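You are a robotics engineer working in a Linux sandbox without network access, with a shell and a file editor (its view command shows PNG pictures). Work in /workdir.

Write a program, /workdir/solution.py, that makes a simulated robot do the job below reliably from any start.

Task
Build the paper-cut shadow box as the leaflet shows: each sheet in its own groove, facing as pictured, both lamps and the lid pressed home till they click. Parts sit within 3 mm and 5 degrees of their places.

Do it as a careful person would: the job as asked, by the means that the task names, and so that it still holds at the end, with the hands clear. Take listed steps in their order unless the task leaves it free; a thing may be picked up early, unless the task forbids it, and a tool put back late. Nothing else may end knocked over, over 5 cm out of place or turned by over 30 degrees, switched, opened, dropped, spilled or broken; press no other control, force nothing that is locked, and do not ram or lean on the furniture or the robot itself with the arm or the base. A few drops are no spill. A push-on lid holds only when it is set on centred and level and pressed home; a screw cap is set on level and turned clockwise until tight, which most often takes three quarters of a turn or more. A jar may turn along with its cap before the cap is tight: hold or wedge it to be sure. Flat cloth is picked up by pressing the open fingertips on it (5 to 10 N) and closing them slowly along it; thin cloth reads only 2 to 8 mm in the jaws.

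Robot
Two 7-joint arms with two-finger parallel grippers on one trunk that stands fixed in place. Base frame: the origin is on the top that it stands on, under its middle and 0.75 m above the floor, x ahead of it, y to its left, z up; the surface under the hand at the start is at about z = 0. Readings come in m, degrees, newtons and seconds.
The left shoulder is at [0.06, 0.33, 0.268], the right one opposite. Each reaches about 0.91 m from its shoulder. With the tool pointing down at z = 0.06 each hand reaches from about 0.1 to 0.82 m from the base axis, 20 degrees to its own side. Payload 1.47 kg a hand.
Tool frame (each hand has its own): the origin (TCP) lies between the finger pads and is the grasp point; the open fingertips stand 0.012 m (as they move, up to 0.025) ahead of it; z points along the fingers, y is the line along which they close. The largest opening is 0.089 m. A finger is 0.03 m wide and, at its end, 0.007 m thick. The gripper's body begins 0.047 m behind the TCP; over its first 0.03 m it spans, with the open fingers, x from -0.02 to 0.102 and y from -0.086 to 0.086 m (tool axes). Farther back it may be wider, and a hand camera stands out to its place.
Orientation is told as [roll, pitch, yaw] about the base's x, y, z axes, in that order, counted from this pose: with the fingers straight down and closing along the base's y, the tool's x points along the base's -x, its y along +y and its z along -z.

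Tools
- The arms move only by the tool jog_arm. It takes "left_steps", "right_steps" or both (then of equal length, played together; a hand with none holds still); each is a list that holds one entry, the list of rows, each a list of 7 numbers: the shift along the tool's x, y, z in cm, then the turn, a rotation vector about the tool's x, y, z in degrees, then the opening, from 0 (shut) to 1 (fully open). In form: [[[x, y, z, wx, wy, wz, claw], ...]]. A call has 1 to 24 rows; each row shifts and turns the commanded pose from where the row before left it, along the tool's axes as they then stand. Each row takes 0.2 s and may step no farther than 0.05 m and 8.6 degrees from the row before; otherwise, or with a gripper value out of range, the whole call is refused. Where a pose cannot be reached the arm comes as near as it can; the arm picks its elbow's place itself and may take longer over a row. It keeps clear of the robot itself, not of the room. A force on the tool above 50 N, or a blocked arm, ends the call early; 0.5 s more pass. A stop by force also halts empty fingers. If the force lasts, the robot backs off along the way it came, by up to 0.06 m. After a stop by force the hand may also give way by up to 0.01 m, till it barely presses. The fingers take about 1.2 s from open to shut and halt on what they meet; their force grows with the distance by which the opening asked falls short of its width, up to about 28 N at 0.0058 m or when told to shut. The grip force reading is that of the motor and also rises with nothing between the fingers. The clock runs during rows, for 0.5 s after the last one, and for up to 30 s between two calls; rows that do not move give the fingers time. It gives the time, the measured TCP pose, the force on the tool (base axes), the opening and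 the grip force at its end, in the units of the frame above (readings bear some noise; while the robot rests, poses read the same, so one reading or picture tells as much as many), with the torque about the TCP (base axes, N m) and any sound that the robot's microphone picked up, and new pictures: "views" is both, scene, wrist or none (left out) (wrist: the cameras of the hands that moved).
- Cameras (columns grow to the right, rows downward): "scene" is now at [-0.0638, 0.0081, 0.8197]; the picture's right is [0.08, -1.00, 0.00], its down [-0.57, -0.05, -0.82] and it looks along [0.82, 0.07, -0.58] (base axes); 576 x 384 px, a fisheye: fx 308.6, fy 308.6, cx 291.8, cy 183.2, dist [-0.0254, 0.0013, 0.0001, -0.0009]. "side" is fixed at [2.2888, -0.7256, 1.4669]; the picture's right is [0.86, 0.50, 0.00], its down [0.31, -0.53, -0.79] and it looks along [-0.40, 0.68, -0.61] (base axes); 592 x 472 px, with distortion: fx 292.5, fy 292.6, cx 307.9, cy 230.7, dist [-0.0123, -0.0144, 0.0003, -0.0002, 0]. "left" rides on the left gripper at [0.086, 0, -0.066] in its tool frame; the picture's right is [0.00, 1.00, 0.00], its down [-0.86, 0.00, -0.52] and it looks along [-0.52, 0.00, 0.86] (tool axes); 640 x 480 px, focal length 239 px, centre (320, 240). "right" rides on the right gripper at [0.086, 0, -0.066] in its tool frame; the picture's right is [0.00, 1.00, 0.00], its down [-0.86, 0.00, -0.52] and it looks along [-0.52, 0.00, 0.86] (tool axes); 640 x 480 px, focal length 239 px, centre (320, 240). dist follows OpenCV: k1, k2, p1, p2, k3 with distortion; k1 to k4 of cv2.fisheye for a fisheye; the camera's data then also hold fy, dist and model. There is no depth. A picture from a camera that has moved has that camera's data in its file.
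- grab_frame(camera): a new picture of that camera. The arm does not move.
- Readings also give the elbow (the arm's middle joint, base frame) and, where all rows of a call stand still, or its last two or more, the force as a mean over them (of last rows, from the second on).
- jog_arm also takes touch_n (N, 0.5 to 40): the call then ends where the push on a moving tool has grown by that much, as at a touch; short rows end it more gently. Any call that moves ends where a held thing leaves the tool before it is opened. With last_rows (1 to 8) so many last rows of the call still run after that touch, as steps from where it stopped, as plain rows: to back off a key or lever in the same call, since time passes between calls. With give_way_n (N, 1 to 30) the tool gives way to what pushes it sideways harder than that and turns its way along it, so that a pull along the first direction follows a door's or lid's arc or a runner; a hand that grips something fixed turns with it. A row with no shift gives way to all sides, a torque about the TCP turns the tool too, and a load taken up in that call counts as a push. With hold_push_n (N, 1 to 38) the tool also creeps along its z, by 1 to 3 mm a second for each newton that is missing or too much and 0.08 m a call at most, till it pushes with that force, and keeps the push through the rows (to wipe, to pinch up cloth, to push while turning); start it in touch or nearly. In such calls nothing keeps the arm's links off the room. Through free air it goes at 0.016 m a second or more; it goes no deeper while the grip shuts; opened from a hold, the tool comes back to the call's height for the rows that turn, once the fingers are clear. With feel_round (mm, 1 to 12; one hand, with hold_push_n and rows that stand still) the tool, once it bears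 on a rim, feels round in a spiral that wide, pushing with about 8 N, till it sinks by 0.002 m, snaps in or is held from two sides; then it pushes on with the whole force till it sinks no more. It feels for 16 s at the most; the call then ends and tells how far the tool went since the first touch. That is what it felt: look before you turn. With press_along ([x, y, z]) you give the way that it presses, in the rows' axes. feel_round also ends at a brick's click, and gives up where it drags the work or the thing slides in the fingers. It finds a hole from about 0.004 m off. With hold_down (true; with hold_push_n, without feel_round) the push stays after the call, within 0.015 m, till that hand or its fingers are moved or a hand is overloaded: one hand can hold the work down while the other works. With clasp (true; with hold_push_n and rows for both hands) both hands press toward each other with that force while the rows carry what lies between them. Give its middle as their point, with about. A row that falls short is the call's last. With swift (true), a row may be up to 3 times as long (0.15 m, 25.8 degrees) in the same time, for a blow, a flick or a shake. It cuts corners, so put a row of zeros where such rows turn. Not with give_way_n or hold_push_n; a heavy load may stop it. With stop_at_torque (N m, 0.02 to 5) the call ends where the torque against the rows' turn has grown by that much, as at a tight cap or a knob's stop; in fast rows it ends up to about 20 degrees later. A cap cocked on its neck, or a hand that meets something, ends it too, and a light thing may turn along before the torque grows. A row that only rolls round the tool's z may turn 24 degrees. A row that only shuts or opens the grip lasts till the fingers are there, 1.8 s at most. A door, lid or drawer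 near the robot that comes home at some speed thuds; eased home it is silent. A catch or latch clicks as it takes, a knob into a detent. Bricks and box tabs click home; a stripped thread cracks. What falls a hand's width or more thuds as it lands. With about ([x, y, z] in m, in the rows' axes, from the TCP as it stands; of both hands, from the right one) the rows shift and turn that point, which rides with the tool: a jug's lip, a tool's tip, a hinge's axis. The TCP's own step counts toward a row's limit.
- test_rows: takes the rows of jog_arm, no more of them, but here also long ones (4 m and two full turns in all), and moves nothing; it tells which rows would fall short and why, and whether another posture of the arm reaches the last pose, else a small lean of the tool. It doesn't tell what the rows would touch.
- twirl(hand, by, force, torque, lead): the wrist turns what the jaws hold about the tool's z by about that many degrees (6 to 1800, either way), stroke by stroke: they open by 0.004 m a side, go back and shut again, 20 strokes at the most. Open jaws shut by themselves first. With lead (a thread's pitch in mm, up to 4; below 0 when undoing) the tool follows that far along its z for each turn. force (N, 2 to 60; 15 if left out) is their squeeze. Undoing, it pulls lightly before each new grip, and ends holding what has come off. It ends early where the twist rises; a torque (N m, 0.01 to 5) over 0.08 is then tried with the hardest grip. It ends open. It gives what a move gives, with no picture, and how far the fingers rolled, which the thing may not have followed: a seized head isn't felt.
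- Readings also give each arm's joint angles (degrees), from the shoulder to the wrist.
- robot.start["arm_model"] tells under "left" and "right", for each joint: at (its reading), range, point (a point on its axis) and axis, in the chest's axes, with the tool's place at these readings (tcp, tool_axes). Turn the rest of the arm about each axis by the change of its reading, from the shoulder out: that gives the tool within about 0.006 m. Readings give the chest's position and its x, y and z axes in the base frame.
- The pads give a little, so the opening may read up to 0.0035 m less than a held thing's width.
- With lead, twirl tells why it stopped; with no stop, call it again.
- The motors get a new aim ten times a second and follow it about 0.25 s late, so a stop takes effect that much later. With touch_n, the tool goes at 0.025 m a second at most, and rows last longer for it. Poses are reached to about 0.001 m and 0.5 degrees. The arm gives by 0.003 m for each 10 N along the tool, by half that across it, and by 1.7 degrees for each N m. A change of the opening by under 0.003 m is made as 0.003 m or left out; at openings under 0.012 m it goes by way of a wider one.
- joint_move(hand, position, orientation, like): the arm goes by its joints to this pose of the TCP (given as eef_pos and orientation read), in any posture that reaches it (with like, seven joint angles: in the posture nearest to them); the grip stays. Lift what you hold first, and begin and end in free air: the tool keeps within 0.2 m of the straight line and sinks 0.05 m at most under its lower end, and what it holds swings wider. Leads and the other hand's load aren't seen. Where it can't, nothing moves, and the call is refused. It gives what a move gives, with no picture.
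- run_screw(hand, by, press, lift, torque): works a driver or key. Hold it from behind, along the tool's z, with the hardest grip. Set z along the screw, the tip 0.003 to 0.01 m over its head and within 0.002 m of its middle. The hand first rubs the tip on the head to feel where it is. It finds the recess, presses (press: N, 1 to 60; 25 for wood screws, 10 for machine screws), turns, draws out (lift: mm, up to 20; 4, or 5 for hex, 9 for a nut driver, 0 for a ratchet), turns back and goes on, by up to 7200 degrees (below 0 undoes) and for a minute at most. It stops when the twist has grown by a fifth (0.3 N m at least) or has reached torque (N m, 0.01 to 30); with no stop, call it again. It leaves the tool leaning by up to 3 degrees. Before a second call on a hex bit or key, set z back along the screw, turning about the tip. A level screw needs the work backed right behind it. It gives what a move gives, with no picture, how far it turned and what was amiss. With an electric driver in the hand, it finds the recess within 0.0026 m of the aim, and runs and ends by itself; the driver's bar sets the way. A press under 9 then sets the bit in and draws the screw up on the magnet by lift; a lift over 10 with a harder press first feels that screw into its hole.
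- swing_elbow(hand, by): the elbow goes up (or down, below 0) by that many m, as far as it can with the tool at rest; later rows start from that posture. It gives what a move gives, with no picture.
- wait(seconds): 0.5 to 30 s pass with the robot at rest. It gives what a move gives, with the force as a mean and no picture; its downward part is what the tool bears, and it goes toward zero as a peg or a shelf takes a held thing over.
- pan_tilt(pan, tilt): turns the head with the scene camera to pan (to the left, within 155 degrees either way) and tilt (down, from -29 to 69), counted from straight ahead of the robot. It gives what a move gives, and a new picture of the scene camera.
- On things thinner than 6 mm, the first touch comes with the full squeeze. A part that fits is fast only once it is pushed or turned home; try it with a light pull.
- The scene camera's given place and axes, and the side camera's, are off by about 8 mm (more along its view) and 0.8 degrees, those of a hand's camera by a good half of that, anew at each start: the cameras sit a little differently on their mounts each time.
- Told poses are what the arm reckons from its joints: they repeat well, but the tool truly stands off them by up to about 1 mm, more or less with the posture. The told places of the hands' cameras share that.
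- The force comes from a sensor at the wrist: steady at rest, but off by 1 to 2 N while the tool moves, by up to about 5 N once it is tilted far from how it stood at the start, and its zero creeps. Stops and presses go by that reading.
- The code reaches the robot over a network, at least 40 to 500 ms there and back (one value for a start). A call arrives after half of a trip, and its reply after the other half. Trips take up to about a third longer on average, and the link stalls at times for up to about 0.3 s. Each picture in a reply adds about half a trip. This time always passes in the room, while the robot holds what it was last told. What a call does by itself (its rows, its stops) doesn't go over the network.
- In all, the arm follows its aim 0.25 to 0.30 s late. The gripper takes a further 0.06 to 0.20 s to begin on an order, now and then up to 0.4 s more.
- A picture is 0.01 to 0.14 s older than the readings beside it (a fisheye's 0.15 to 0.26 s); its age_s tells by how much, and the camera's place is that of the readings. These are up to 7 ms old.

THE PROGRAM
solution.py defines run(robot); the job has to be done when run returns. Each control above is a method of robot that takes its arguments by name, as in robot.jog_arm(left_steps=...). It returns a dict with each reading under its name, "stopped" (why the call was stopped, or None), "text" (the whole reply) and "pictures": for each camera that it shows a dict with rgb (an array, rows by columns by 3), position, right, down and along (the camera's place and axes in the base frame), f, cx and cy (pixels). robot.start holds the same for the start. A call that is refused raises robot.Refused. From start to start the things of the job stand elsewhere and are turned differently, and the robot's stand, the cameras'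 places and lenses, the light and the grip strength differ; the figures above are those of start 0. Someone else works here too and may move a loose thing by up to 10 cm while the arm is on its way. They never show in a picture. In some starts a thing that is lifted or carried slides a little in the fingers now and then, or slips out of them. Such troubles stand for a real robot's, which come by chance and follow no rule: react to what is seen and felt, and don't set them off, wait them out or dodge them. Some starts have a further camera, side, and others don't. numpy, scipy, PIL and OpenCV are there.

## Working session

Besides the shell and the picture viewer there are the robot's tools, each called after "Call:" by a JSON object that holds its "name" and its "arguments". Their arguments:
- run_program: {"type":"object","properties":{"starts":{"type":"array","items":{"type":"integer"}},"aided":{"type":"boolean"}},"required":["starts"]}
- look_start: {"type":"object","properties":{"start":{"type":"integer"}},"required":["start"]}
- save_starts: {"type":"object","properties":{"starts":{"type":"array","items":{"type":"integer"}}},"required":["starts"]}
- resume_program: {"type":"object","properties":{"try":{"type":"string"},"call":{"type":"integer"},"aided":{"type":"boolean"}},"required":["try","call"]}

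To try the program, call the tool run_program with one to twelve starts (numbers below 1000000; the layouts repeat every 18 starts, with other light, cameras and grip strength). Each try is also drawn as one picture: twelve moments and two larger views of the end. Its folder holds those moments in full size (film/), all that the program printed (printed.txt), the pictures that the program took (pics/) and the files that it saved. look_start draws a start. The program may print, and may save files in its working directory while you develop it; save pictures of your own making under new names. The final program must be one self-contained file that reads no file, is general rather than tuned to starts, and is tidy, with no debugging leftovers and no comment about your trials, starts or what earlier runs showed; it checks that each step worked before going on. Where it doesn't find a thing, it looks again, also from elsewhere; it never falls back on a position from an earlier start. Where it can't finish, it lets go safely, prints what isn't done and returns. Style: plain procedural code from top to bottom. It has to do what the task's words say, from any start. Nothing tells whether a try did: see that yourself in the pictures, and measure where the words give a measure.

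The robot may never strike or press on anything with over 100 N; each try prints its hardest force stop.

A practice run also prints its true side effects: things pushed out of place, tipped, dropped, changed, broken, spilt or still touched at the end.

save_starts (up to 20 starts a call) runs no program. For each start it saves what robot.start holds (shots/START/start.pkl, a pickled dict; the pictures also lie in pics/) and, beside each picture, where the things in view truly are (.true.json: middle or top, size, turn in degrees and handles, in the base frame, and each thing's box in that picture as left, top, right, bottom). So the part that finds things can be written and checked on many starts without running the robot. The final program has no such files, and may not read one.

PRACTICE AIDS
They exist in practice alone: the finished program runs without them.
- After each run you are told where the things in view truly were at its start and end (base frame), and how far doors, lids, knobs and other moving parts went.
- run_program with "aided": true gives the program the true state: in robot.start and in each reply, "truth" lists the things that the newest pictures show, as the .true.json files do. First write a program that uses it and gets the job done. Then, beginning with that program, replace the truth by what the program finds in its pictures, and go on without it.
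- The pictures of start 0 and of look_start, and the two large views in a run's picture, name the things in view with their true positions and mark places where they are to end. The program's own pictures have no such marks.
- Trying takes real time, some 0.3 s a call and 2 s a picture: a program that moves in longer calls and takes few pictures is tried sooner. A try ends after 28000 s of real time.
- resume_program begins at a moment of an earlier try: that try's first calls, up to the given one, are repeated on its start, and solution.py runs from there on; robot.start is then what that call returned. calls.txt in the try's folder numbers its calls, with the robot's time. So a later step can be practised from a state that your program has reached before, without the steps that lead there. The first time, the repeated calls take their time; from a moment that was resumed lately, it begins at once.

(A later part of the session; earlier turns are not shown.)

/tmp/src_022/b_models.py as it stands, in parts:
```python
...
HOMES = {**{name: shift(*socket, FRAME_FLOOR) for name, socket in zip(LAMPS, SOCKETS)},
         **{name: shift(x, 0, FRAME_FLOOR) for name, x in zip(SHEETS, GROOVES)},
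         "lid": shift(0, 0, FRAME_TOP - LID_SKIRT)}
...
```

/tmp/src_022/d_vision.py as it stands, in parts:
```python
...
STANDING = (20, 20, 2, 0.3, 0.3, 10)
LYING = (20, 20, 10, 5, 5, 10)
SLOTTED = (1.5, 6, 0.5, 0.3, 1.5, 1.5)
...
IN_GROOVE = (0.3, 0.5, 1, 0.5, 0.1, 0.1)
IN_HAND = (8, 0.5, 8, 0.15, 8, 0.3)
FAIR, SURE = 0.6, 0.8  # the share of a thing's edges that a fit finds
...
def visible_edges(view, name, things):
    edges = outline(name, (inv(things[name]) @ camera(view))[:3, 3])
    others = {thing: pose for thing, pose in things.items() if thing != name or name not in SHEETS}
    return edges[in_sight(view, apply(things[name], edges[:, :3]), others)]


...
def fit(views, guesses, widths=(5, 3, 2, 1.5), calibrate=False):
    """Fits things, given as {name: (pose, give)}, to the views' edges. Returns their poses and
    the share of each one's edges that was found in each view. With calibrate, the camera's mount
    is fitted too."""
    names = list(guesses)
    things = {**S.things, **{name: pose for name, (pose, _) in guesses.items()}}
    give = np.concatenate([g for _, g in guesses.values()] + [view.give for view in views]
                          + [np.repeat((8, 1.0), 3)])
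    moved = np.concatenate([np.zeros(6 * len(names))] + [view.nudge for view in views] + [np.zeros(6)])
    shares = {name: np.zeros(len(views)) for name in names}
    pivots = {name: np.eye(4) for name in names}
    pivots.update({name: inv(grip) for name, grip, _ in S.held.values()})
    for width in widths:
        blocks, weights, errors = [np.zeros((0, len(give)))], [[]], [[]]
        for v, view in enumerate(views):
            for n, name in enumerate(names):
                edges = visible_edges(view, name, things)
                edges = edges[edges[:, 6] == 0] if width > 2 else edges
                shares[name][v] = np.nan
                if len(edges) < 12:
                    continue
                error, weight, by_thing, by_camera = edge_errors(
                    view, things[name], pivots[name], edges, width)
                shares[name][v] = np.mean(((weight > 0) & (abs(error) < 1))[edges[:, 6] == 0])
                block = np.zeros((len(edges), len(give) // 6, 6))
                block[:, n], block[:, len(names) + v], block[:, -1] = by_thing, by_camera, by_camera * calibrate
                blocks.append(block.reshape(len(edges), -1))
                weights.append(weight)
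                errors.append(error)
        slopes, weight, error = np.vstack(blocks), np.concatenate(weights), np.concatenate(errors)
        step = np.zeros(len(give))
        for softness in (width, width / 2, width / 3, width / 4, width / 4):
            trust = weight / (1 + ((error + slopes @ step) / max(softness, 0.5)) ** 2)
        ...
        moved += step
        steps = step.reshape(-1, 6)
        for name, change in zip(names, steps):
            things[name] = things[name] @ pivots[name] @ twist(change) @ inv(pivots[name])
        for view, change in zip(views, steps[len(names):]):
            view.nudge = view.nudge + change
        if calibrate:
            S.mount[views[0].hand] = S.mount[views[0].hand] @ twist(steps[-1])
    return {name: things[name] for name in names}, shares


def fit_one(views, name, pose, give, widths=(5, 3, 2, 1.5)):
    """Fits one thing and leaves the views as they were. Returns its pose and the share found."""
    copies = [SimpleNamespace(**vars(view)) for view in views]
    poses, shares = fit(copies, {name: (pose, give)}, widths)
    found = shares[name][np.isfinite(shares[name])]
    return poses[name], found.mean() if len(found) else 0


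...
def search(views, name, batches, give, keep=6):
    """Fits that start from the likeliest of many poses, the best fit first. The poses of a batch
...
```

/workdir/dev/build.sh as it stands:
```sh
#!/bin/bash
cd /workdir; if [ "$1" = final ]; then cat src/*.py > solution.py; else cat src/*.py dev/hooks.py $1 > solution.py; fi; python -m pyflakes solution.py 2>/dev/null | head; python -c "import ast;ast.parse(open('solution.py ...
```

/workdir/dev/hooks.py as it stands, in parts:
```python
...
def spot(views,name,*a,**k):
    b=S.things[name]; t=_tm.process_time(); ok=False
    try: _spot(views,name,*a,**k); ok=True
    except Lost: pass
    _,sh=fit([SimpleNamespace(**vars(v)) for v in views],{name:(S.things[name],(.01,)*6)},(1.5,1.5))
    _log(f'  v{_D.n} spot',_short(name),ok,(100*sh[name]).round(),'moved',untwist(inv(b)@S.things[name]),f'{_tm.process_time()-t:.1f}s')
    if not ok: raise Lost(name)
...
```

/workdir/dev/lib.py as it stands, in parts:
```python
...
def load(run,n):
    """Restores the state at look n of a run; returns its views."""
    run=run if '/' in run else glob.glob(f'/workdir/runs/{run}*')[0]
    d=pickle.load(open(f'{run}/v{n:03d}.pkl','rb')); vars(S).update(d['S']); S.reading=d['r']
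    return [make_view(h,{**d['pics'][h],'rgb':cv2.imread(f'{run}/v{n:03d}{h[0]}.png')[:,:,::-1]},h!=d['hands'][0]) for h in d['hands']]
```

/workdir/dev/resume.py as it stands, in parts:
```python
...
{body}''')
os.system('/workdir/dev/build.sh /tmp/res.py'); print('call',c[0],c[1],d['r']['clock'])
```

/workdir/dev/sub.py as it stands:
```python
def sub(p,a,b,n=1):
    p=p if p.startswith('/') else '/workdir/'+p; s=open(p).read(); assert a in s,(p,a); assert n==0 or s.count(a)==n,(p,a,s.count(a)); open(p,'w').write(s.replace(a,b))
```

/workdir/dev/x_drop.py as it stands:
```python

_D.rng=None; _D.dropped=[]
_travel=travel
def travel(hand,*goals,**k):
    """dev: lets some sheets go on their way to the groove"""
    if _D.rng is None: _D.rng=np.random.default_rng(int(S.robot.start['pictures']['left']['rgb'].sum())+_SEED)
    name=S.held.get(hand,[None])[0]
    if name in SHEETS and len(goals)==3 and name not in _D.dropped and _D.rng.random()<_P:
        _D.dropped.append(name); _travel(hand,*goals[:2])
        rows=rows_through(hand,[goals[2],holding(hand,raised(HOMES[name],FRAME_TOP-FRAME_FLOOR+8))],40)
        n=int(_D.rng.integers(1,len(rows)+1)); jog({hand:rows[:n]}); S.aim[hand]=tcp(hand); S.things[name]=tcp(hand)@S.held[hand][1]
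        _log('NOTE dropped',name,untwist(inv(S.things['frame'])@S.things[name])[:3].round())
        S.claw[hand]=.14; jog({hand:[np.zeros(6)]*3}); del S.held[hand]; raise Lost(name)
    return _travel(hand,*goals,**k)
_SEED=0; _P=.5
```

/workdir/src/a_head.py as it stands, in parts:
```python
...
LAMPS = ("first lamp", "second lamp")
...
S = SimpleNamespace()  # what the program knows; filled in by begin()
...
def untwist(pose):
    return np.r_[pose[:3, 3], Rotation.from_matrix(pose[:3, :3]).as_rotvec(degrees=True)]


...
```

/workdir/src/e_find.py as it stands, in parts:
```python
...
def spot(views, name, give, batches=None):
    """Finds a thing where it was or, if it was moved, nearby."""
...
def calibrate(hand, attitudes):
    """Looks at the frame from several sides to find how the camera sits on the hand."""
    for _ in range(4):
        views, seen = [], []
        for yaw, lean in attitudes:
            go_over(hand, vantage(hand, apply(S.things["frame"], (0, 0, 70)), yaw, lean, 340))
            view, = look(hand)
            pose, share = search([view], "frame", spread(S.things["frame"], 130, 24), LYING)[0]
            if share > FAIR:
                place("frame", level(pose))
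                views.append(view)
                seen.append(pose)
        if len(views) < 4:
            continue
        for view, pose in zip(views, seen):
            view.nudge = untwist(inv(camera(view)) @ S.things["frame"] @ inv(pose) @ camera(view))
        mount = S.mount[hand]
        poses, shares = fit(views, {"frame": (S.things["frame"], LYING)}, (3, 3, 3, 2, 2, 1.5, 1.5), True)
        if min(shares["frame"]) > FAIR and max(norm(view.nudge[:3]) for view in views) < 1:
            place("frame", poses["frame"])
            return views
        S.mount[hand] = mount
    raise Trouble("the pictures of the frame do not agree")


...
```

View /workdir/view/a.png

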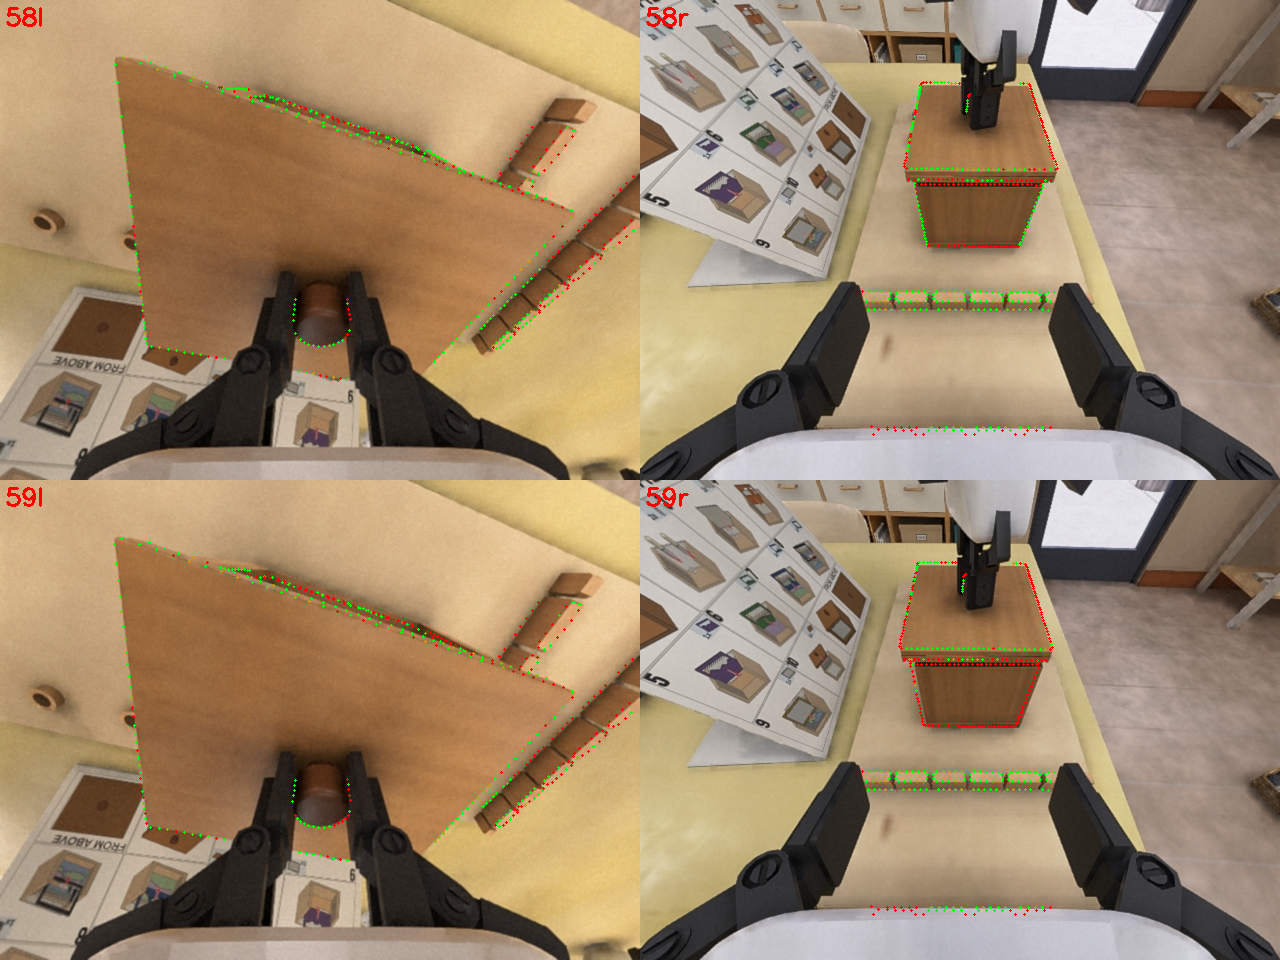

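```bash
cd /workdir; cat > /tmp/ed.py <<'E'
import sys; sys.path.insert(0,'/workdir/dev')
from sub import sub
D='src/d_vision.py'; E_='src/e_find.py'; H='dev/hooks.py'
sub(D,'''    """Fits things, given as {name: (pose, give)}, to the views' edges. Returns their poses and
    the share of each one's edges that was found in each view. With calibrate, the camera's mount
    is fitted too."""''','''    """Fits things, given as {name: (pose, give)}, to the views' edges. Returns their poses and
    the share of their edges that was found. With calibrate, the camera's mount is fitted too."""''')
sub(D,'''    shares = {name: np.zeros(len(views)) for name in names}
''','')
sub(D,'''        blocks, weights, errors = [np.zeros((0, len(give)))], [[]], [[]]
''','''        blocks, weights, errors, hits = [np.zeros((0, len(give)))], [[]], [[]], []
''')
sub(D,'''                shares[name][v] = np.nan
''','')
sub(D,'''                shares[name][v] = np.mean(((weight > 0) & (abs(error) < 1))[edges[:, 6] == 0])
''','''                hits += list(((weight > 0) & (abs(error) < 1))[edges[:, 6] == 0])
''')
sub(D,'''    return {name: things[name] for name in names}, shares
''','''    return {name: things[name] for name in names}, sum(hits) / max(len(hits), 30)
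''')
sub(D,'''    poses, shares = fit(copies, {name: (pose, give)}, widths)
    found = shares[name][np.isfinite(shares[name])]
    return poses[name], found.mean() if len(found) else 0
''','''    poses, share = fit(copies, {name: (pose, give)}, widths)
    return poses[name], share
''')
sub(E_,'''        poses, shares = fit(views, {"frame": (S.things["frame"], LYING)}, (3, 3, 3, 2, 2, 1.5, 1.5), True)
        if min(shares["frame"]) > FAIR and max(''','''        poses, share = fit(views, {"frame": (S.things["frame"], LYING)}, (3, 3, 3, 2, 2, 1.5, 1.5), True)
        if share > SURE and max(''')
sub(H,'''    _,sh=fit([SimpleNamespace(**vars(v)) for v in views],{name:(S.things[name],(.01,)*6)},(1.5,1.5))
''','''    sh={name:np.array([fit_one(vv,name,S.things[name],(.01,)*6,(1.5,1.5))[1] for vv in [views]+[[v] for v in views]*(len(views)>1)])}
''')
E
python /tmp/ed.py; cd dev; cat > t11.py <<'E'
from lib import *
import re,collections
# replays every logged spot() offline and lists the shares
R=collections.defaultdict(list)
for d in sorted(sum((glob.glob(f'/workdir/runs/{r}_*') for r in sys.argv[1:]),[])):
    if not os.path.exists(d+'/log.txt'): continue
    step=''
    for l in open(d+'/log.txt'):
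        if re.match(r'\[\d+\] (fetch|insert)_',l): step=l.split()[1]
        m=re.search(r'v(\d+) spot (\w+) True',l)
        if not m: continue
        vs=load(d,int(m[1])); name=[n for n in S.things if n.startswith(m[2])][0]
        held=name in [h[0] for h in S.held.values()]
        give=STANDING if name=='frame' or name in LAMPS and not held else IN_HAND if held else LYING if name=='lid' else SLOTTED if step=='fetch_sheet' else IN_GROOVE
        if give is IN_GROOVE: S.things[name]=S.things['frame']@HOMES[name]
        if held: fit(vs, {"frame": (S.things["frame"], STANDING)})
        p,s=fit_one(vs,name,S.things[name],give); n=sum(len(visible_edges(v,name,{**S.things,name:p})) for v in vs)
        R[step,m[2] if name in ('frame','lid') or step!='insert_sheet' else ('held ' if held else 'in ')+m[2]].append((round(s,2),n,d[-11:],m[1]))
for k,v in sorted(R.items()): v.sort(); print(k,len(v),'median',v[len(v)//2][:2],'min n',min(x[1] for x in v),[' '.join(map(str,x)) for x in v[:2]])
E
python t11.py 024 019 | sed 's/np.float64//g'
```

```text
('fetch_lamp', 'first') 15 median ((0.87), 91) min n 89 ['0.79 91 019_start63 15', '0.8 91 024_start28 15']
('fetch_lamp', 'second') 15 median ((0.88), 91) min n 89 ['0.81 91 019_start14 18', '0.81 91 019_start35 19']
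('fetch_lid', 'lid') 28 median ((0.92), 172) min n 138 ['0.59 157 019_start14 44', '0.69 157 024_start19 51']
('fetch_sheet', 'black') 15 median ((0.94), 154) min n 131 ['0.89 151 024_start18 49', '0.9 177 /019_start1 51']
('fetch_sheet', 'blue') 16 median ((0.89), 169) min n 159 ['0.83 172 /019_start1 48', '0.87 172 019_start12 46']
('fetch_sheet', 'frame') 5 median ((0.89), 510) min n 143 ['0.74 143 019_start35 24', '0.87 484 /019_start3 38']
('fetch_sheet', 'gold') 15 median ((0.89), 151) min n 127 ['0.81 127 019_start35 55', '0.85 151 024_start18 52']
('fetch_sheet', 'green') 17 median ((0.91), 159) min n 153 ['0.87 166 /019_start3 32', '0.88 166 /019_start1 45']
('fetch_sheet', 'orange') 16 median ((0.82), 174) min n 174 ['0.78 175 019_start63 25', '0.78 184 019_start12 36']
('fetch_sheet', 'purple') 16 median ((0.92), 145) min n 139 ['0.72 151 /019_start1 37', '0.88 146 024_start26 29']
('fetch_sheet', 'white') 16 median ((0.86), 96) min n 95 ['0.66 100 019_start12 31', '0.78 100 019_start14 21']
('insert_lamp', 'first') 16 median ((0.78), 144) min n 136 ['0.76 143 /019_start3 16', '0.76 144 019_start35 16']
('insert_lamp', 'frame') 89 median ((0.86), 1159) min n 491 ['0.76 547 024_start18 24', '0.76 559 019_start35 21']
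('insert_lamp', 'second') 16 median ((0.79), 145) min n 141 ['0.74 145 /019_start1 20', '0.74 145 024_start19 19']
('insert_lid', 'frame') 22 median ((0.99), 92) min n 90 ['0.75 182 024_start18 59', '0.79 176 024_start18 58']
('insert_lid', 'lid') 22 median ((0.94), 281) min n 281 ['0.56 285 024_start28 54', '0.86 322 024_start18 58']
('insert_sheet', 'frame') 302 median ((0.9), 860) min n 481 ['0.82 481 019_start63 52', '0.86 731 019_start35 53']
('insert_sheet', 'held black') 22 median ((0.88), 268) min n 265 ['0.55 272 /019_start3 44', '0.83 270 024_start19 46']
('insert_sheet', 'held blue') 30 median ((0.88), 250) min n 240 ['0.84 250 019_start35 44', '0.85 242 /019_start1 49']
('insert_sheet', 'held gold') 20 median ((0.89), 242) min n 234 ['0.83 235 /019_start2 52', '0.84 243 019_start12 54']
('insert_sheet', 'held green') 20 median ((0.91), 229) min n 216 ['0.52 229 019_start45 39', '0.86 222 /019_start2 38']
('insert_sheet', 'held orange') 33 median ((0.88), 242) min n 229 ['0.72 247 024_start18 31', '0.83 229 /019_start2 27']
('insert_sheet', 'held purple') 30 median ((0.91), 211) min n 207 ['0.47 210 /019_start1 42', '0.86 207 /019_start1 43']
('insert_sheet', 'held white') 38 median ((0.84), 143) min n 135 ['0.79 146 024_start26 23', '0.8 136 /019_start1 25']
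('insert_sheet', 'in black') 15 median ((0.94), 66) min n 64 ['0.89 65 /019_start3 46', '0.91 66 024_start28 47']
('insert_sheet', 'in blue') 15 median ((0.95), 65) min n 64 ['0.89 65 019_start63 45', '0.94 64 /019_start1 50']
('insert_sheet', 'in gold') 14 median ((0.97), 64) min n 64 ['0.83 64 /019_start2 53', '0.84 64 /019_start1 57']
('insert_sheet', 'in green') 15 median ((0.97), 65) min n 64 ['0.84 64 /019_start1 47', '0.92 66 019_start12 45']
('insert_sheet', 'in orange') 15 median ((0.97), 64) min n 64 ['0.89 64 /019_start1 32', '0.94 66 019_start14 28']
('insert_sheet', 'in purple') 15 median ((0.94), 65) min n 64 ['0.86 65 019_start63 34', '0.91 66 019_start45 37']
('insert_sheet', 'in white') 15 median ((0.97), 66) min n 64 ['0.77 65 019_start12 35', '0.95 64 /019_start1 26']
```

```bash
cd /workdir/dev; cat > t.py <<'E'
from lib import *
vs=load('024_start18',58); b=S.things['frame']; spot(vs,'frame',STANDING); print(untwist(inv(b)@S.things['frame']))
E
python t.py; cd ..; sed -i 's/_SEED=0; _P=.5/_SEED=1; _P=.35/' dev/x_drop.py; dev/build.sh dev/x_drop.py
```

```text
[-5.13 -1.29 -1.01 -0.08  0.17  0.41]
1468 solution.py
```

Call:
{"name": "run_program", "arguments": {"starts": [24,0,2,8,10,14,4,11], "aided": true}}

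```text
start 24: the program ran to its end; ended at 471 s after 236 calls; force stops 0; side effects: none; picture: runs/025_start24/film.png
truly, at the start (base frame, m): grooved frame middle [0.61, 0.001, 0.074], turned 93.0 degrees; gold-edged pane middle [0.659, -0.237, 0.067], turned 93.0 degrees; black fir cutout middle [0.569, -0.242, 0.067], turned 93.0 degrees; blue boat cutout middle [0.749, -0.232, 0.067], turned 93.0 degrees; green hill cutout middle [0.524, -0.245, 0.067], turned 93.0 degrees; purple mountain cutout middle [0.704, -0.234, 0.067], turned 93.0 degrees; orange sunset cutout middle [0.614, -0.24, 0.067], turned 93.0 degrees; white diffuser middle [0.479, -0.247, 0.067], turned 93.0 degrees; battery lamp middle [0.479, 0.183, 0.061], turned 93.0 degrees; battery lamp middle [0.474, 0.273, 0.061], turned 93.0 degrees; oak lid middle [0.691, 0.292, 0.03], turned 88.0 degrees; leaflet middle [0.268, 0.073, 0.133], turned 88.0 degrees; shadow box board middle [0.6, 0.0, 0.021], turned 93.0 degrees; tied bouquet middle [0.137, -0.672, 0.221], turned 90.0 degrees
truly, at the end (base frame, m): grooved frame middle [0.611, 0.001, 0.074], turned 93.0 degrees; gold-edged pane middle [0.659, -0.237, 0.067], turned 93.0 degrees; black fir cutout middle [0.569, -0.242, 0.067], turned 93.0 degrees; blue boat cutout middle [0.723, 0.02, 0.019], turned -176.0 degrees; green hill cutout middle [0.63, 0.002, 0.079], turned 93.0 degrees; purple mountain cutout middle [0.617, 0.001, 0.079], turned 93.0 degrees; orange sunset cutout middle [0.603, 0.0, 0.079], turned 93.0 degrees; white diffuser middle [0.591, 0.0, 0.079], turned 93.0 degrees; battery lamp middle [0.569, -0.038, 0.073], turned 93.0 degrees; battery lamp middle [0.565, 0.034, 0.073],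 turned 93.0 degrees; oak lid middle [0.691, 0.292, 0.03], turned 88.0 degrees; leaflet middle [0.268, 0.073, 0.133], turned 88.0 degrees; tied bouquet middle [0.137, -0.672, 0.221], turned 90.0 degrees
Not done: blue boat, black fir, gold pane, lid

start 0: the program ran to its end; ended at 412 s after 198 calls; force stops 0; side effects: none; picture: runs/025_start0/film.png
truly, at the start (base frame, m): grooved frame middle [0.61, 0.051, 0.074], turned 93.0 degrees; gold-edged pane middle [0.659, -0.187, 0.067], turned 93.0 degrees; black fir cutout middle [0.569, -0.192, 0.067], turned 93.0 degrees; blue boat cutout middle [0.749, -0.182, 0.067], turned 93.0 degrees; green hill cutout middle [0.524, -0.195, 0.067], turned 93.0 degrees; purple mountain cutout middle [0.704, -0.184, 0.067], turned 93.0 degrees; orange sunset cutout middle [0.614, -0.19, 0.067], turned 93.0 degrees; white diffuser middle [0.479, -0.197, 0.067], turned 93.0 degrees; battery lamp middle [0.479, 0.233, 0.061], turned 93.0 degrees; battery lamp middle [0.474, 0.323, 0.061], turned 93.0 degrees; oak lid middle [0.614, 0.305, 0.031], turned 162.0 degrees; leaflet middle [0.288, 0.101, 0.133], turned 97.0 degrees
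truly, at the end (base frame, m): grooved frame middle [0.611, 0.05, 0.074], turned 93.0 degrees; gold-edged pane middle [0.659, -0.187, 0.067], turned 93.0 degrees; black fir cutout middle [0.567, -0.192, 0.067], turned 93.0 degrees; blue boat cutout middle [0.749, -0.182, 0.067], turned 93.0 degrees; green hill cutout middle [0.524, -0.195, 0.067], turned 93.0 degrees; purple mountain cutout middle [0.601, -0.181, 0.08], turned 147.0 degrees; orange sunset cutout middle [0.603, 0.051, 0.079], turned 93.0 degrees; white diffuser middle [0.591, 0.05, 0.079], turned 93.0 degrees; battery lamp middle [0.569, 0.012, 0.073], turned 93.0 degrees; battery lamp middle [0.565, 0.084, 0.073], turned 93.0 degrees; oak lid middle [0.614, 0.305, 0.031], turned 162.0 degrees; leaflet middle [0.288, 0.101, 0.133], turned 97.0 degrees; tied bouquet middle [0.137, -0.622, 0.221], turned 90.0 degrees
Not done: purple mountain, green hill, blue boat, black fir, gold pane, lid

start 2: the program ran to its end; ended at 626 s after 267 calls; force stops 0; side effects: none; picture: runs/025_start2/film.png
truly, at the start (base frame, m): grooved frame middle [0.61, 0.001, 0.074], turned 93.0 degrees; gold-edged pane middle [0.659, -0.237, 0.067], turned 93.0 degrees; black fir cutout middle [0.569, -0.242, 0.067], turned 93.0 degrees; blue boat cutout middle [0.749, -0.232, 0.067], turned 93.0 degrees; green hill cutout middle [0.524, -0.245, 0.067], turned 93.0 degrees; purple mountain cutout middle [0.704, -0.234, 0.067], turned 93.0 degrees; orange sunset cutout middle [0.614, -0.239, 0.067], turned 93.0 degrees; white diffuser middle [0.479, -0.247, 0.067], turned 93.0 degrees; battery lamp middle [0.479, 0.184, 0.061], turned 93.0 degrees; battery lamp middle [0.474, 0.273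, 0.061], turned 93.0 degrees; oak lid middle [0.686, 0.222, 0.031], turned 100.0 degrees; tied bouquet middle [0.137, -0.672, 0.221], turned 90.0 degrees; leaflet middle [0.264, 0.016, 0.133], turned 92.0 degrees; glass jar middle [0.153, -0.665, 0.079], turned 90.0 degrees
truly, at the end (base frame, m): grooved frame middle [0.611, 0.0, 0.074], turned 93.0 degrees; gold-edged pane middle [0.659, -0.237, 0.067], turned 93.0 degrees; black fir cutout middle [0.567, -0.242, 0.067], turned 93.0 degrees; blue boat cutout middle [0.749, -0.232, 0.067], turned 93.0 degrees; green hill cutout middle [0.601, -0.234, 0.08], turned 147.0 degrees; purple mountain cutout middle [0.617, 0.001, 0.079], turned 94.0 degrees; orange sunset cutout middle [0.603, 0.0, 0.079], turned 93.0 degrees; white diffuser middle [0.591, -0.002, 0.079], turned 93.0 degrees; battery lamp middle [0.569, -0.038, 0.073], turned 93.0 degrees; battery lamp middle [0.565, 0.034, 0.073], turned 94.0 degrees; oak lid middle [0.686, 0.222, 0.031], turned 100.0 degrees; tied bouquet middle [0.137, -0.672, 0.221], turned 90.0 degrees
Not done: green hill, blue boat, black fir, gold pane, lid

start 8: the program ran to its end; ended at 529 s after 287 calls; force stops 0; side effects: none; picture: runs/025_start8/film.png
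truly, at the start (base frame, m): grooved frame middle [0.56, 0.001, 0.074], turned 93.0 degrees; gold-edged pane middle [0.609, -0.237, 0.067], turned 93.0 degrees; black fir cutout middle [0.519, -0.242, 0.067], turned 93.0 degrees; blue boat cutout middle [0.699, -0.232, 0.067], turned 93.0 degrees; green hill cutout middle [0.474, -0.245, 0.067], turned 93.0 degrees; purple mountain cutout middle [0.654, -0.234, 0.067], turned 93.0 degrees; orange sunset cutout middle [0.564, -0.239, 0.067], turned 93.0 degrees; white diffuser middle [0.429, -0.247, 0.067], turned 93.0 degrees; battery lamp middle [0.429, 0.184, 0.061], turned 93.0 degrees; battery lamp middle [0.424, 0.273, 0.061], turned 93.0 degrees; oak lid middle [0.626, 0.226, 0.031], turned 11.0 degrees; tied bouquet middle [0.087, -0.672, 0.221], turned 90.0 degrees; leaflet middle [0.228, 0.034, 0.133], turned 86.0 degrees; glass jar middle [0.103, -0.665, 0.079], turned 90.0 degrees; shadow box board middle [0.55, 0.0, 0.021], turned 93.0 degrees
truly, at the end (base frame, m): grooved frame middle [0.561, 0.0, 0.074], turned 93.0 degrees; gold-edged pane middle [0.618, 0.004, 0.079], turned 93.0 degrees; black fir cutout middle [0.606, 0.003, 0.079], turned 93.0 degrees; blue boat cutout middle [0.593, 0.002, 0.079], turned 93.0 degrees; green hill cutout middle [0.58, 0.002, 0.079], turned 93.0 degrees; purple mountain cutout middle [0.567, 0.0, 0.079], turned 94.0 degrees; orange sunset cutout middle [0.554, -0.001, 0.079], turned 93.0 degrees; white diffuser middle [0.541, -0.001, 0.079], turned 93.0 degrees; oak lid middle [0.561, 0.0, 0.148], turned -86.0 degrees
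The shadow box is built.

start 10: the program ran to its end; ended at 677 s after 336 calls; force stops 0; side effects: none; picture: runs/025_start10/film.png
truly, at the start (base frame, m): grooved frame middle [0.56, 0.051, 0.074], turned 93.0 degrees; gold-edged pane middle [0.609, -0.187, 0.067], turned 93.0 degrees; black fir cutout middle [0.519, -0.192, 0.067], turned 93.0 degrees; blue boat cutout middle [0.699, -0.182, 0.067], turned 93.0 degrees; green hill cutout middle [0.474, -0.195, 0.067], turned 93.0 degrees; purple mountain cutout middle [0.654, -0.184, 0.067], turned 93.0 degrees; orange sunset cutout middle [0.564, -0.189, 0.067], turned 93.0 degrees; white diffuser middle [0.429, -0.197, 0.067], turned 93.0 degrees; battery lamp middle [0.429, 0.234, 0.061], turned 93.0 degrees; battery lamp middle [0.424, 0.323, 0.061], turned 93.0 degrees; oak lid middle [0.614, 0.257, 0.031], turned 20.0 degrees; red t-shirt middle [0.582, -0.719, 0.032], its own corners (two of the hem, then the upper outer ends) [[0.66, -0.709, 0.001], [0.589, -0.722, 0.001], [0.527, -0.623, 0.001], [0.641, -0.792, 0.001]], the middle of its top edge [0.497, -0.701, 0.005], 20% lying open; tied bouquet middle [0.087, -0.622, 0.221], turned 90.0 degrees; leaflet middle [0.207, -0.002, 0.133], turned 97.0 degrees; glass jar middle [0.103, -0.615, 0.079], turned 90.0 degrees; bead spoon middle [0.441, -0.998, 0.007], turned -178.0 degrees
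truly, at the end (base frame, m): grooved frame middle [0.562, 0.05, 0.074], turned 94.0 degrees; gold-edged pane middle [0.61, -0.187, 0.067], turned 93.0 degrees; black fir cutout middle [0.52, -0.192, 0.067], turned 93.0 degrees; blue boat cutout middle [0.7, -0.181, 0.067], turned 93.0 degrees; green hill cutout middle [0.575, -0.26, 0.083], turned 3.0 degrees; purple mountain cutout middle [0.568, 0.052, 0.079], turned 94.0 degrees; orange sunset cutout middle [0.554, 0.051, 0.079], turned 94.0 degrees; white diffuser middle [0.542, 0.049, 0.079], turned 94.0 degrees; battery lamp middle [0.52, 0.012, 0.073], turned 93.0 degrees; battery lamp middle [0.515, 0.084, 0.073], turned 93.0 degrees; oak lid middle [0.614, 0.257, 0.031], turned 20.0 degrees
Not done: green hill, blue boat, black fir, gold pane, lid

start 14: the program ran to its end; ended at 663 s after 370 calls; force stops 0; side effects: none; picture: runs/025_start14/film.png
truly, at the start (base frame, m): grooved frame middle [0.51, -0.049, 0.074], turned 93.0 degrees; gold-edged pane middle [0.559, -0.287, 0.067], turned 93.0 degrees; black fir cutout middle [0.469, -0.292, 0.067], turned 93.0 degrees; blue boat cutout middle [0.649, -0.282, 0.067], turned 93.0 degrees; green hill cutout middle [0.424, -0.295, 0.067], turned 93.0 degrees; purple mountain cutout middle [0.604, -0.284, 0.067], turned 93.0 degrees; orange sunset cutout middle [0.514, -0.29, 0.067], turned 93.0 degrees; white diffuser middle [0.379, -0.297, 0.067], turned 93.0 degrees; battery lamp middle [0.379, 0.133, 0.061], turned 93.0 degrees; battery lamp middle [0.374, 0.223, 0.061], turned 93.0 degrees; oak lid middle [0.579, 0.191, 0.031], turned -47.0 degrees; leaflet middle [0.186, 0.041, 0.133], turned 97.0 degrees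; shadow box board middle [0.5, -0.05, 0.021], turned 93.0 degrees
truly, at the end (base frame, m): grooved frame middle [0.51, -0.049, 0.074], turned 93.0 degrees; gold-edged pane middle [0.568, -0.046, 0.079], turned 93.0 degrees; black fir cutout middle [0.556, -0.045, 0.079], turned 93.0 degrees; blue boat cutout middle [0.543, -0.047, 0.079], turned 93.0 degrees; green hill cutout middle [0.529, -0.048, 0.079], turned 93.0 degrees; purple mountain cutout middle [0.516, -0.048, 0.079], turned 93.0 degrees; orange sunset cutout middle [0.503, -0.05, 0.079], turned 93.0 degrees; white diffuser middle [0.49, -0.049, 0.079], turned 93.0 degrees; battery lamp middle [0.468, -0.087, 0.073], turned 93.0 degrees; battery lamp middle [0.464, -0.015, 0.073], turned 93.0 degrees; oak lid middle [0.51, -0.049, 0.148], turned -87.0 degrees; shadow box board middle [0.5, -0.05, 0.021], turned 93.0 degrees
solution.py:673: RuntimeWarning: overflow encountered in square
  maps.append(np.exp(-(cv2.distanceTransform(np.uint8(~runs), cv2.DIST_L2, 3) / 4) ** 2))
The shadow box is built.

start 4: the program ran to its end; ended at 415 s after 218 calls; force stops 0; side effects: none; picture: runs/025_start4/film.png
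truly, at the start (base frame, m): grooved frame middle [0.56, 0.051, 0.074], turned 93.0 degrees; gold-edged pane middle [0.609, -0.187, 0.067], turned 93.0 degrees; black fir cutout middle [0.519, -0.192, 0.067], turned 93.0 degrees; blue boat cutout middle [0.699, -0.182, 0.067], turned 93.0 degrees; green hill cutout middle [0.474, -0.195, 0.067], turned 93.0 degrees; purple mountain cutout middle [0.654, -0.184, 0.067], turned 93.0 degrees; orange sunset cutout middle [0.564, -0.19, 0.067], turned 93.0 degrees; white diffuser middle [0.429, -0.197, 0.067], turned 93.0 degrees; battery lamp middle [0.429, 0.233, 0.061], turned 93.0 degrees; battery lamp middle [0.424, 0.323, 0.061], turned 93.0 degrees; oak lid middle [0.596, 0.288, 0.031], turned 93.0 degrees; leaflet middle [0.22, -0.043, 0.133], turned 89.0 degrees; shadow box board middle [0.55, 0.05, 0.021], turned 93.0 degrees
truly, at the end (base frame, m): grooved frame middle [0.561, 0.051, 0.074], turned 93.0 degrees; gold-edged pane middle [0.609, -0.187, 0.067], turned 93.0 degrees; black fir cutout middle [0.517, -0.192, 0.067], turned 93.0 degrees; blue boat cutout middle [0.699, -0.182, 0.067], turned 93.0 degrees; green hill cutout middle [0.474, -0.195, 0.067], turned 93.0 degrees; purple mountain cutout middle [0.654, -0.184, 0.067], turned 93.0 degrees; orange sunset cutout middle [0.564, -0.19, 0.067], turned 93.0 degrees; white diffuser middle [0.541, 0.049, 0.079], turned 93.0 degrees; battery lamp middle [0.519, 0.012, 0.073], turned 93.0 degrees; battery lamp middle [0.515, 0.084, 0.073], turned 93.0 degrees; oak lid middle [0.596, 0.288, 0.031], turned 93.0 degrees; leaflet middle [0.227, -0.046, 0.133], turned 91.0 degrees; shadow box board middle [0.55, 0.05, 0.021], turned 93.0 degrees
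Not done: orange sunset, purple mountain, green hill, blue boat, black fir, gold pane, lid

start 11: the program ran to its end; ended at 743 s after 384 calls; force stops 0; side effects: none; picture: runs/025_start11/film.png
truly, at the start (base frame, m): grooved frame middle [0.56, -0.049, 0.074], turned 93.0 degrees; gold-edged pane middle [0.609, -0.287, 0.067], turned 93.0 degrees; black fir cutout middle [0.519, -0.292, 0.067], turned 93.0 degrees; blue boat cutout middle [0.699, -0.282, 0.067], turned 93.0 degrees; green hill cutout middle [0.474, -0.295, 0.067], turned 93.0 degrees; purple mountain cutout middle [0.654, -0.284, 0.067], turned 93.0 degrees; orange sunset cutout middle [0.564, -0.289, 0.067], turned 93.0 degrees; white diffuser middle [0.429, -0.297, 0.067], turned 93.0 degrees; battery lamp middle [0.429, 0.134, 0.061], turned 93.0 degrees; battery lamp middle [0.424, 0.223, 0.061], turned 93.0 degrees; oak lid middle [0.648, 0.222, 0.031], turned -76.0 degrees; leaflet middle [0.211, 0.021, 0.133], turned 98.0 degrees; shadow box board middle [0.55, -0.05, 0.021], turned 93.0 degrees
truly, at the end (base frame, m): grooved frame middle [0.56, -0.049, 0.074], turned 93.0 degrees; gold-edged pane middle [0.618, -0.047, 0.079], turned -87.0 degrees; black fir cutout middle [0.605, -0.046, 0.079], turned 93.0 degrees; blue boat cutout middle [0.592, -0.047, 0.079], turned 93.0 degrees; green hill cutout middle [0.579, -0.049, 0.079], turned 93.0 degrees; purple mountain cutout middle [0.567, -0.049, 0.079], turned 93.0 degrees; orange sunset cutout middle [0.554, -0.05, 0.079], turned 93.0 degrees; white diffuser middle [0.541, -0.05, 0.079], turned 93.0 degrees; battery lamp middle [0.514, -0.016, 0.073], turned 93.0 degrees; oak lid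 middle [0.56, -0.049, 0.148], turned -87.0 degrees; shadow box board middle [0.55, -0.05, 0.021], turned 93.0 degrees
The shadow box is built.
```

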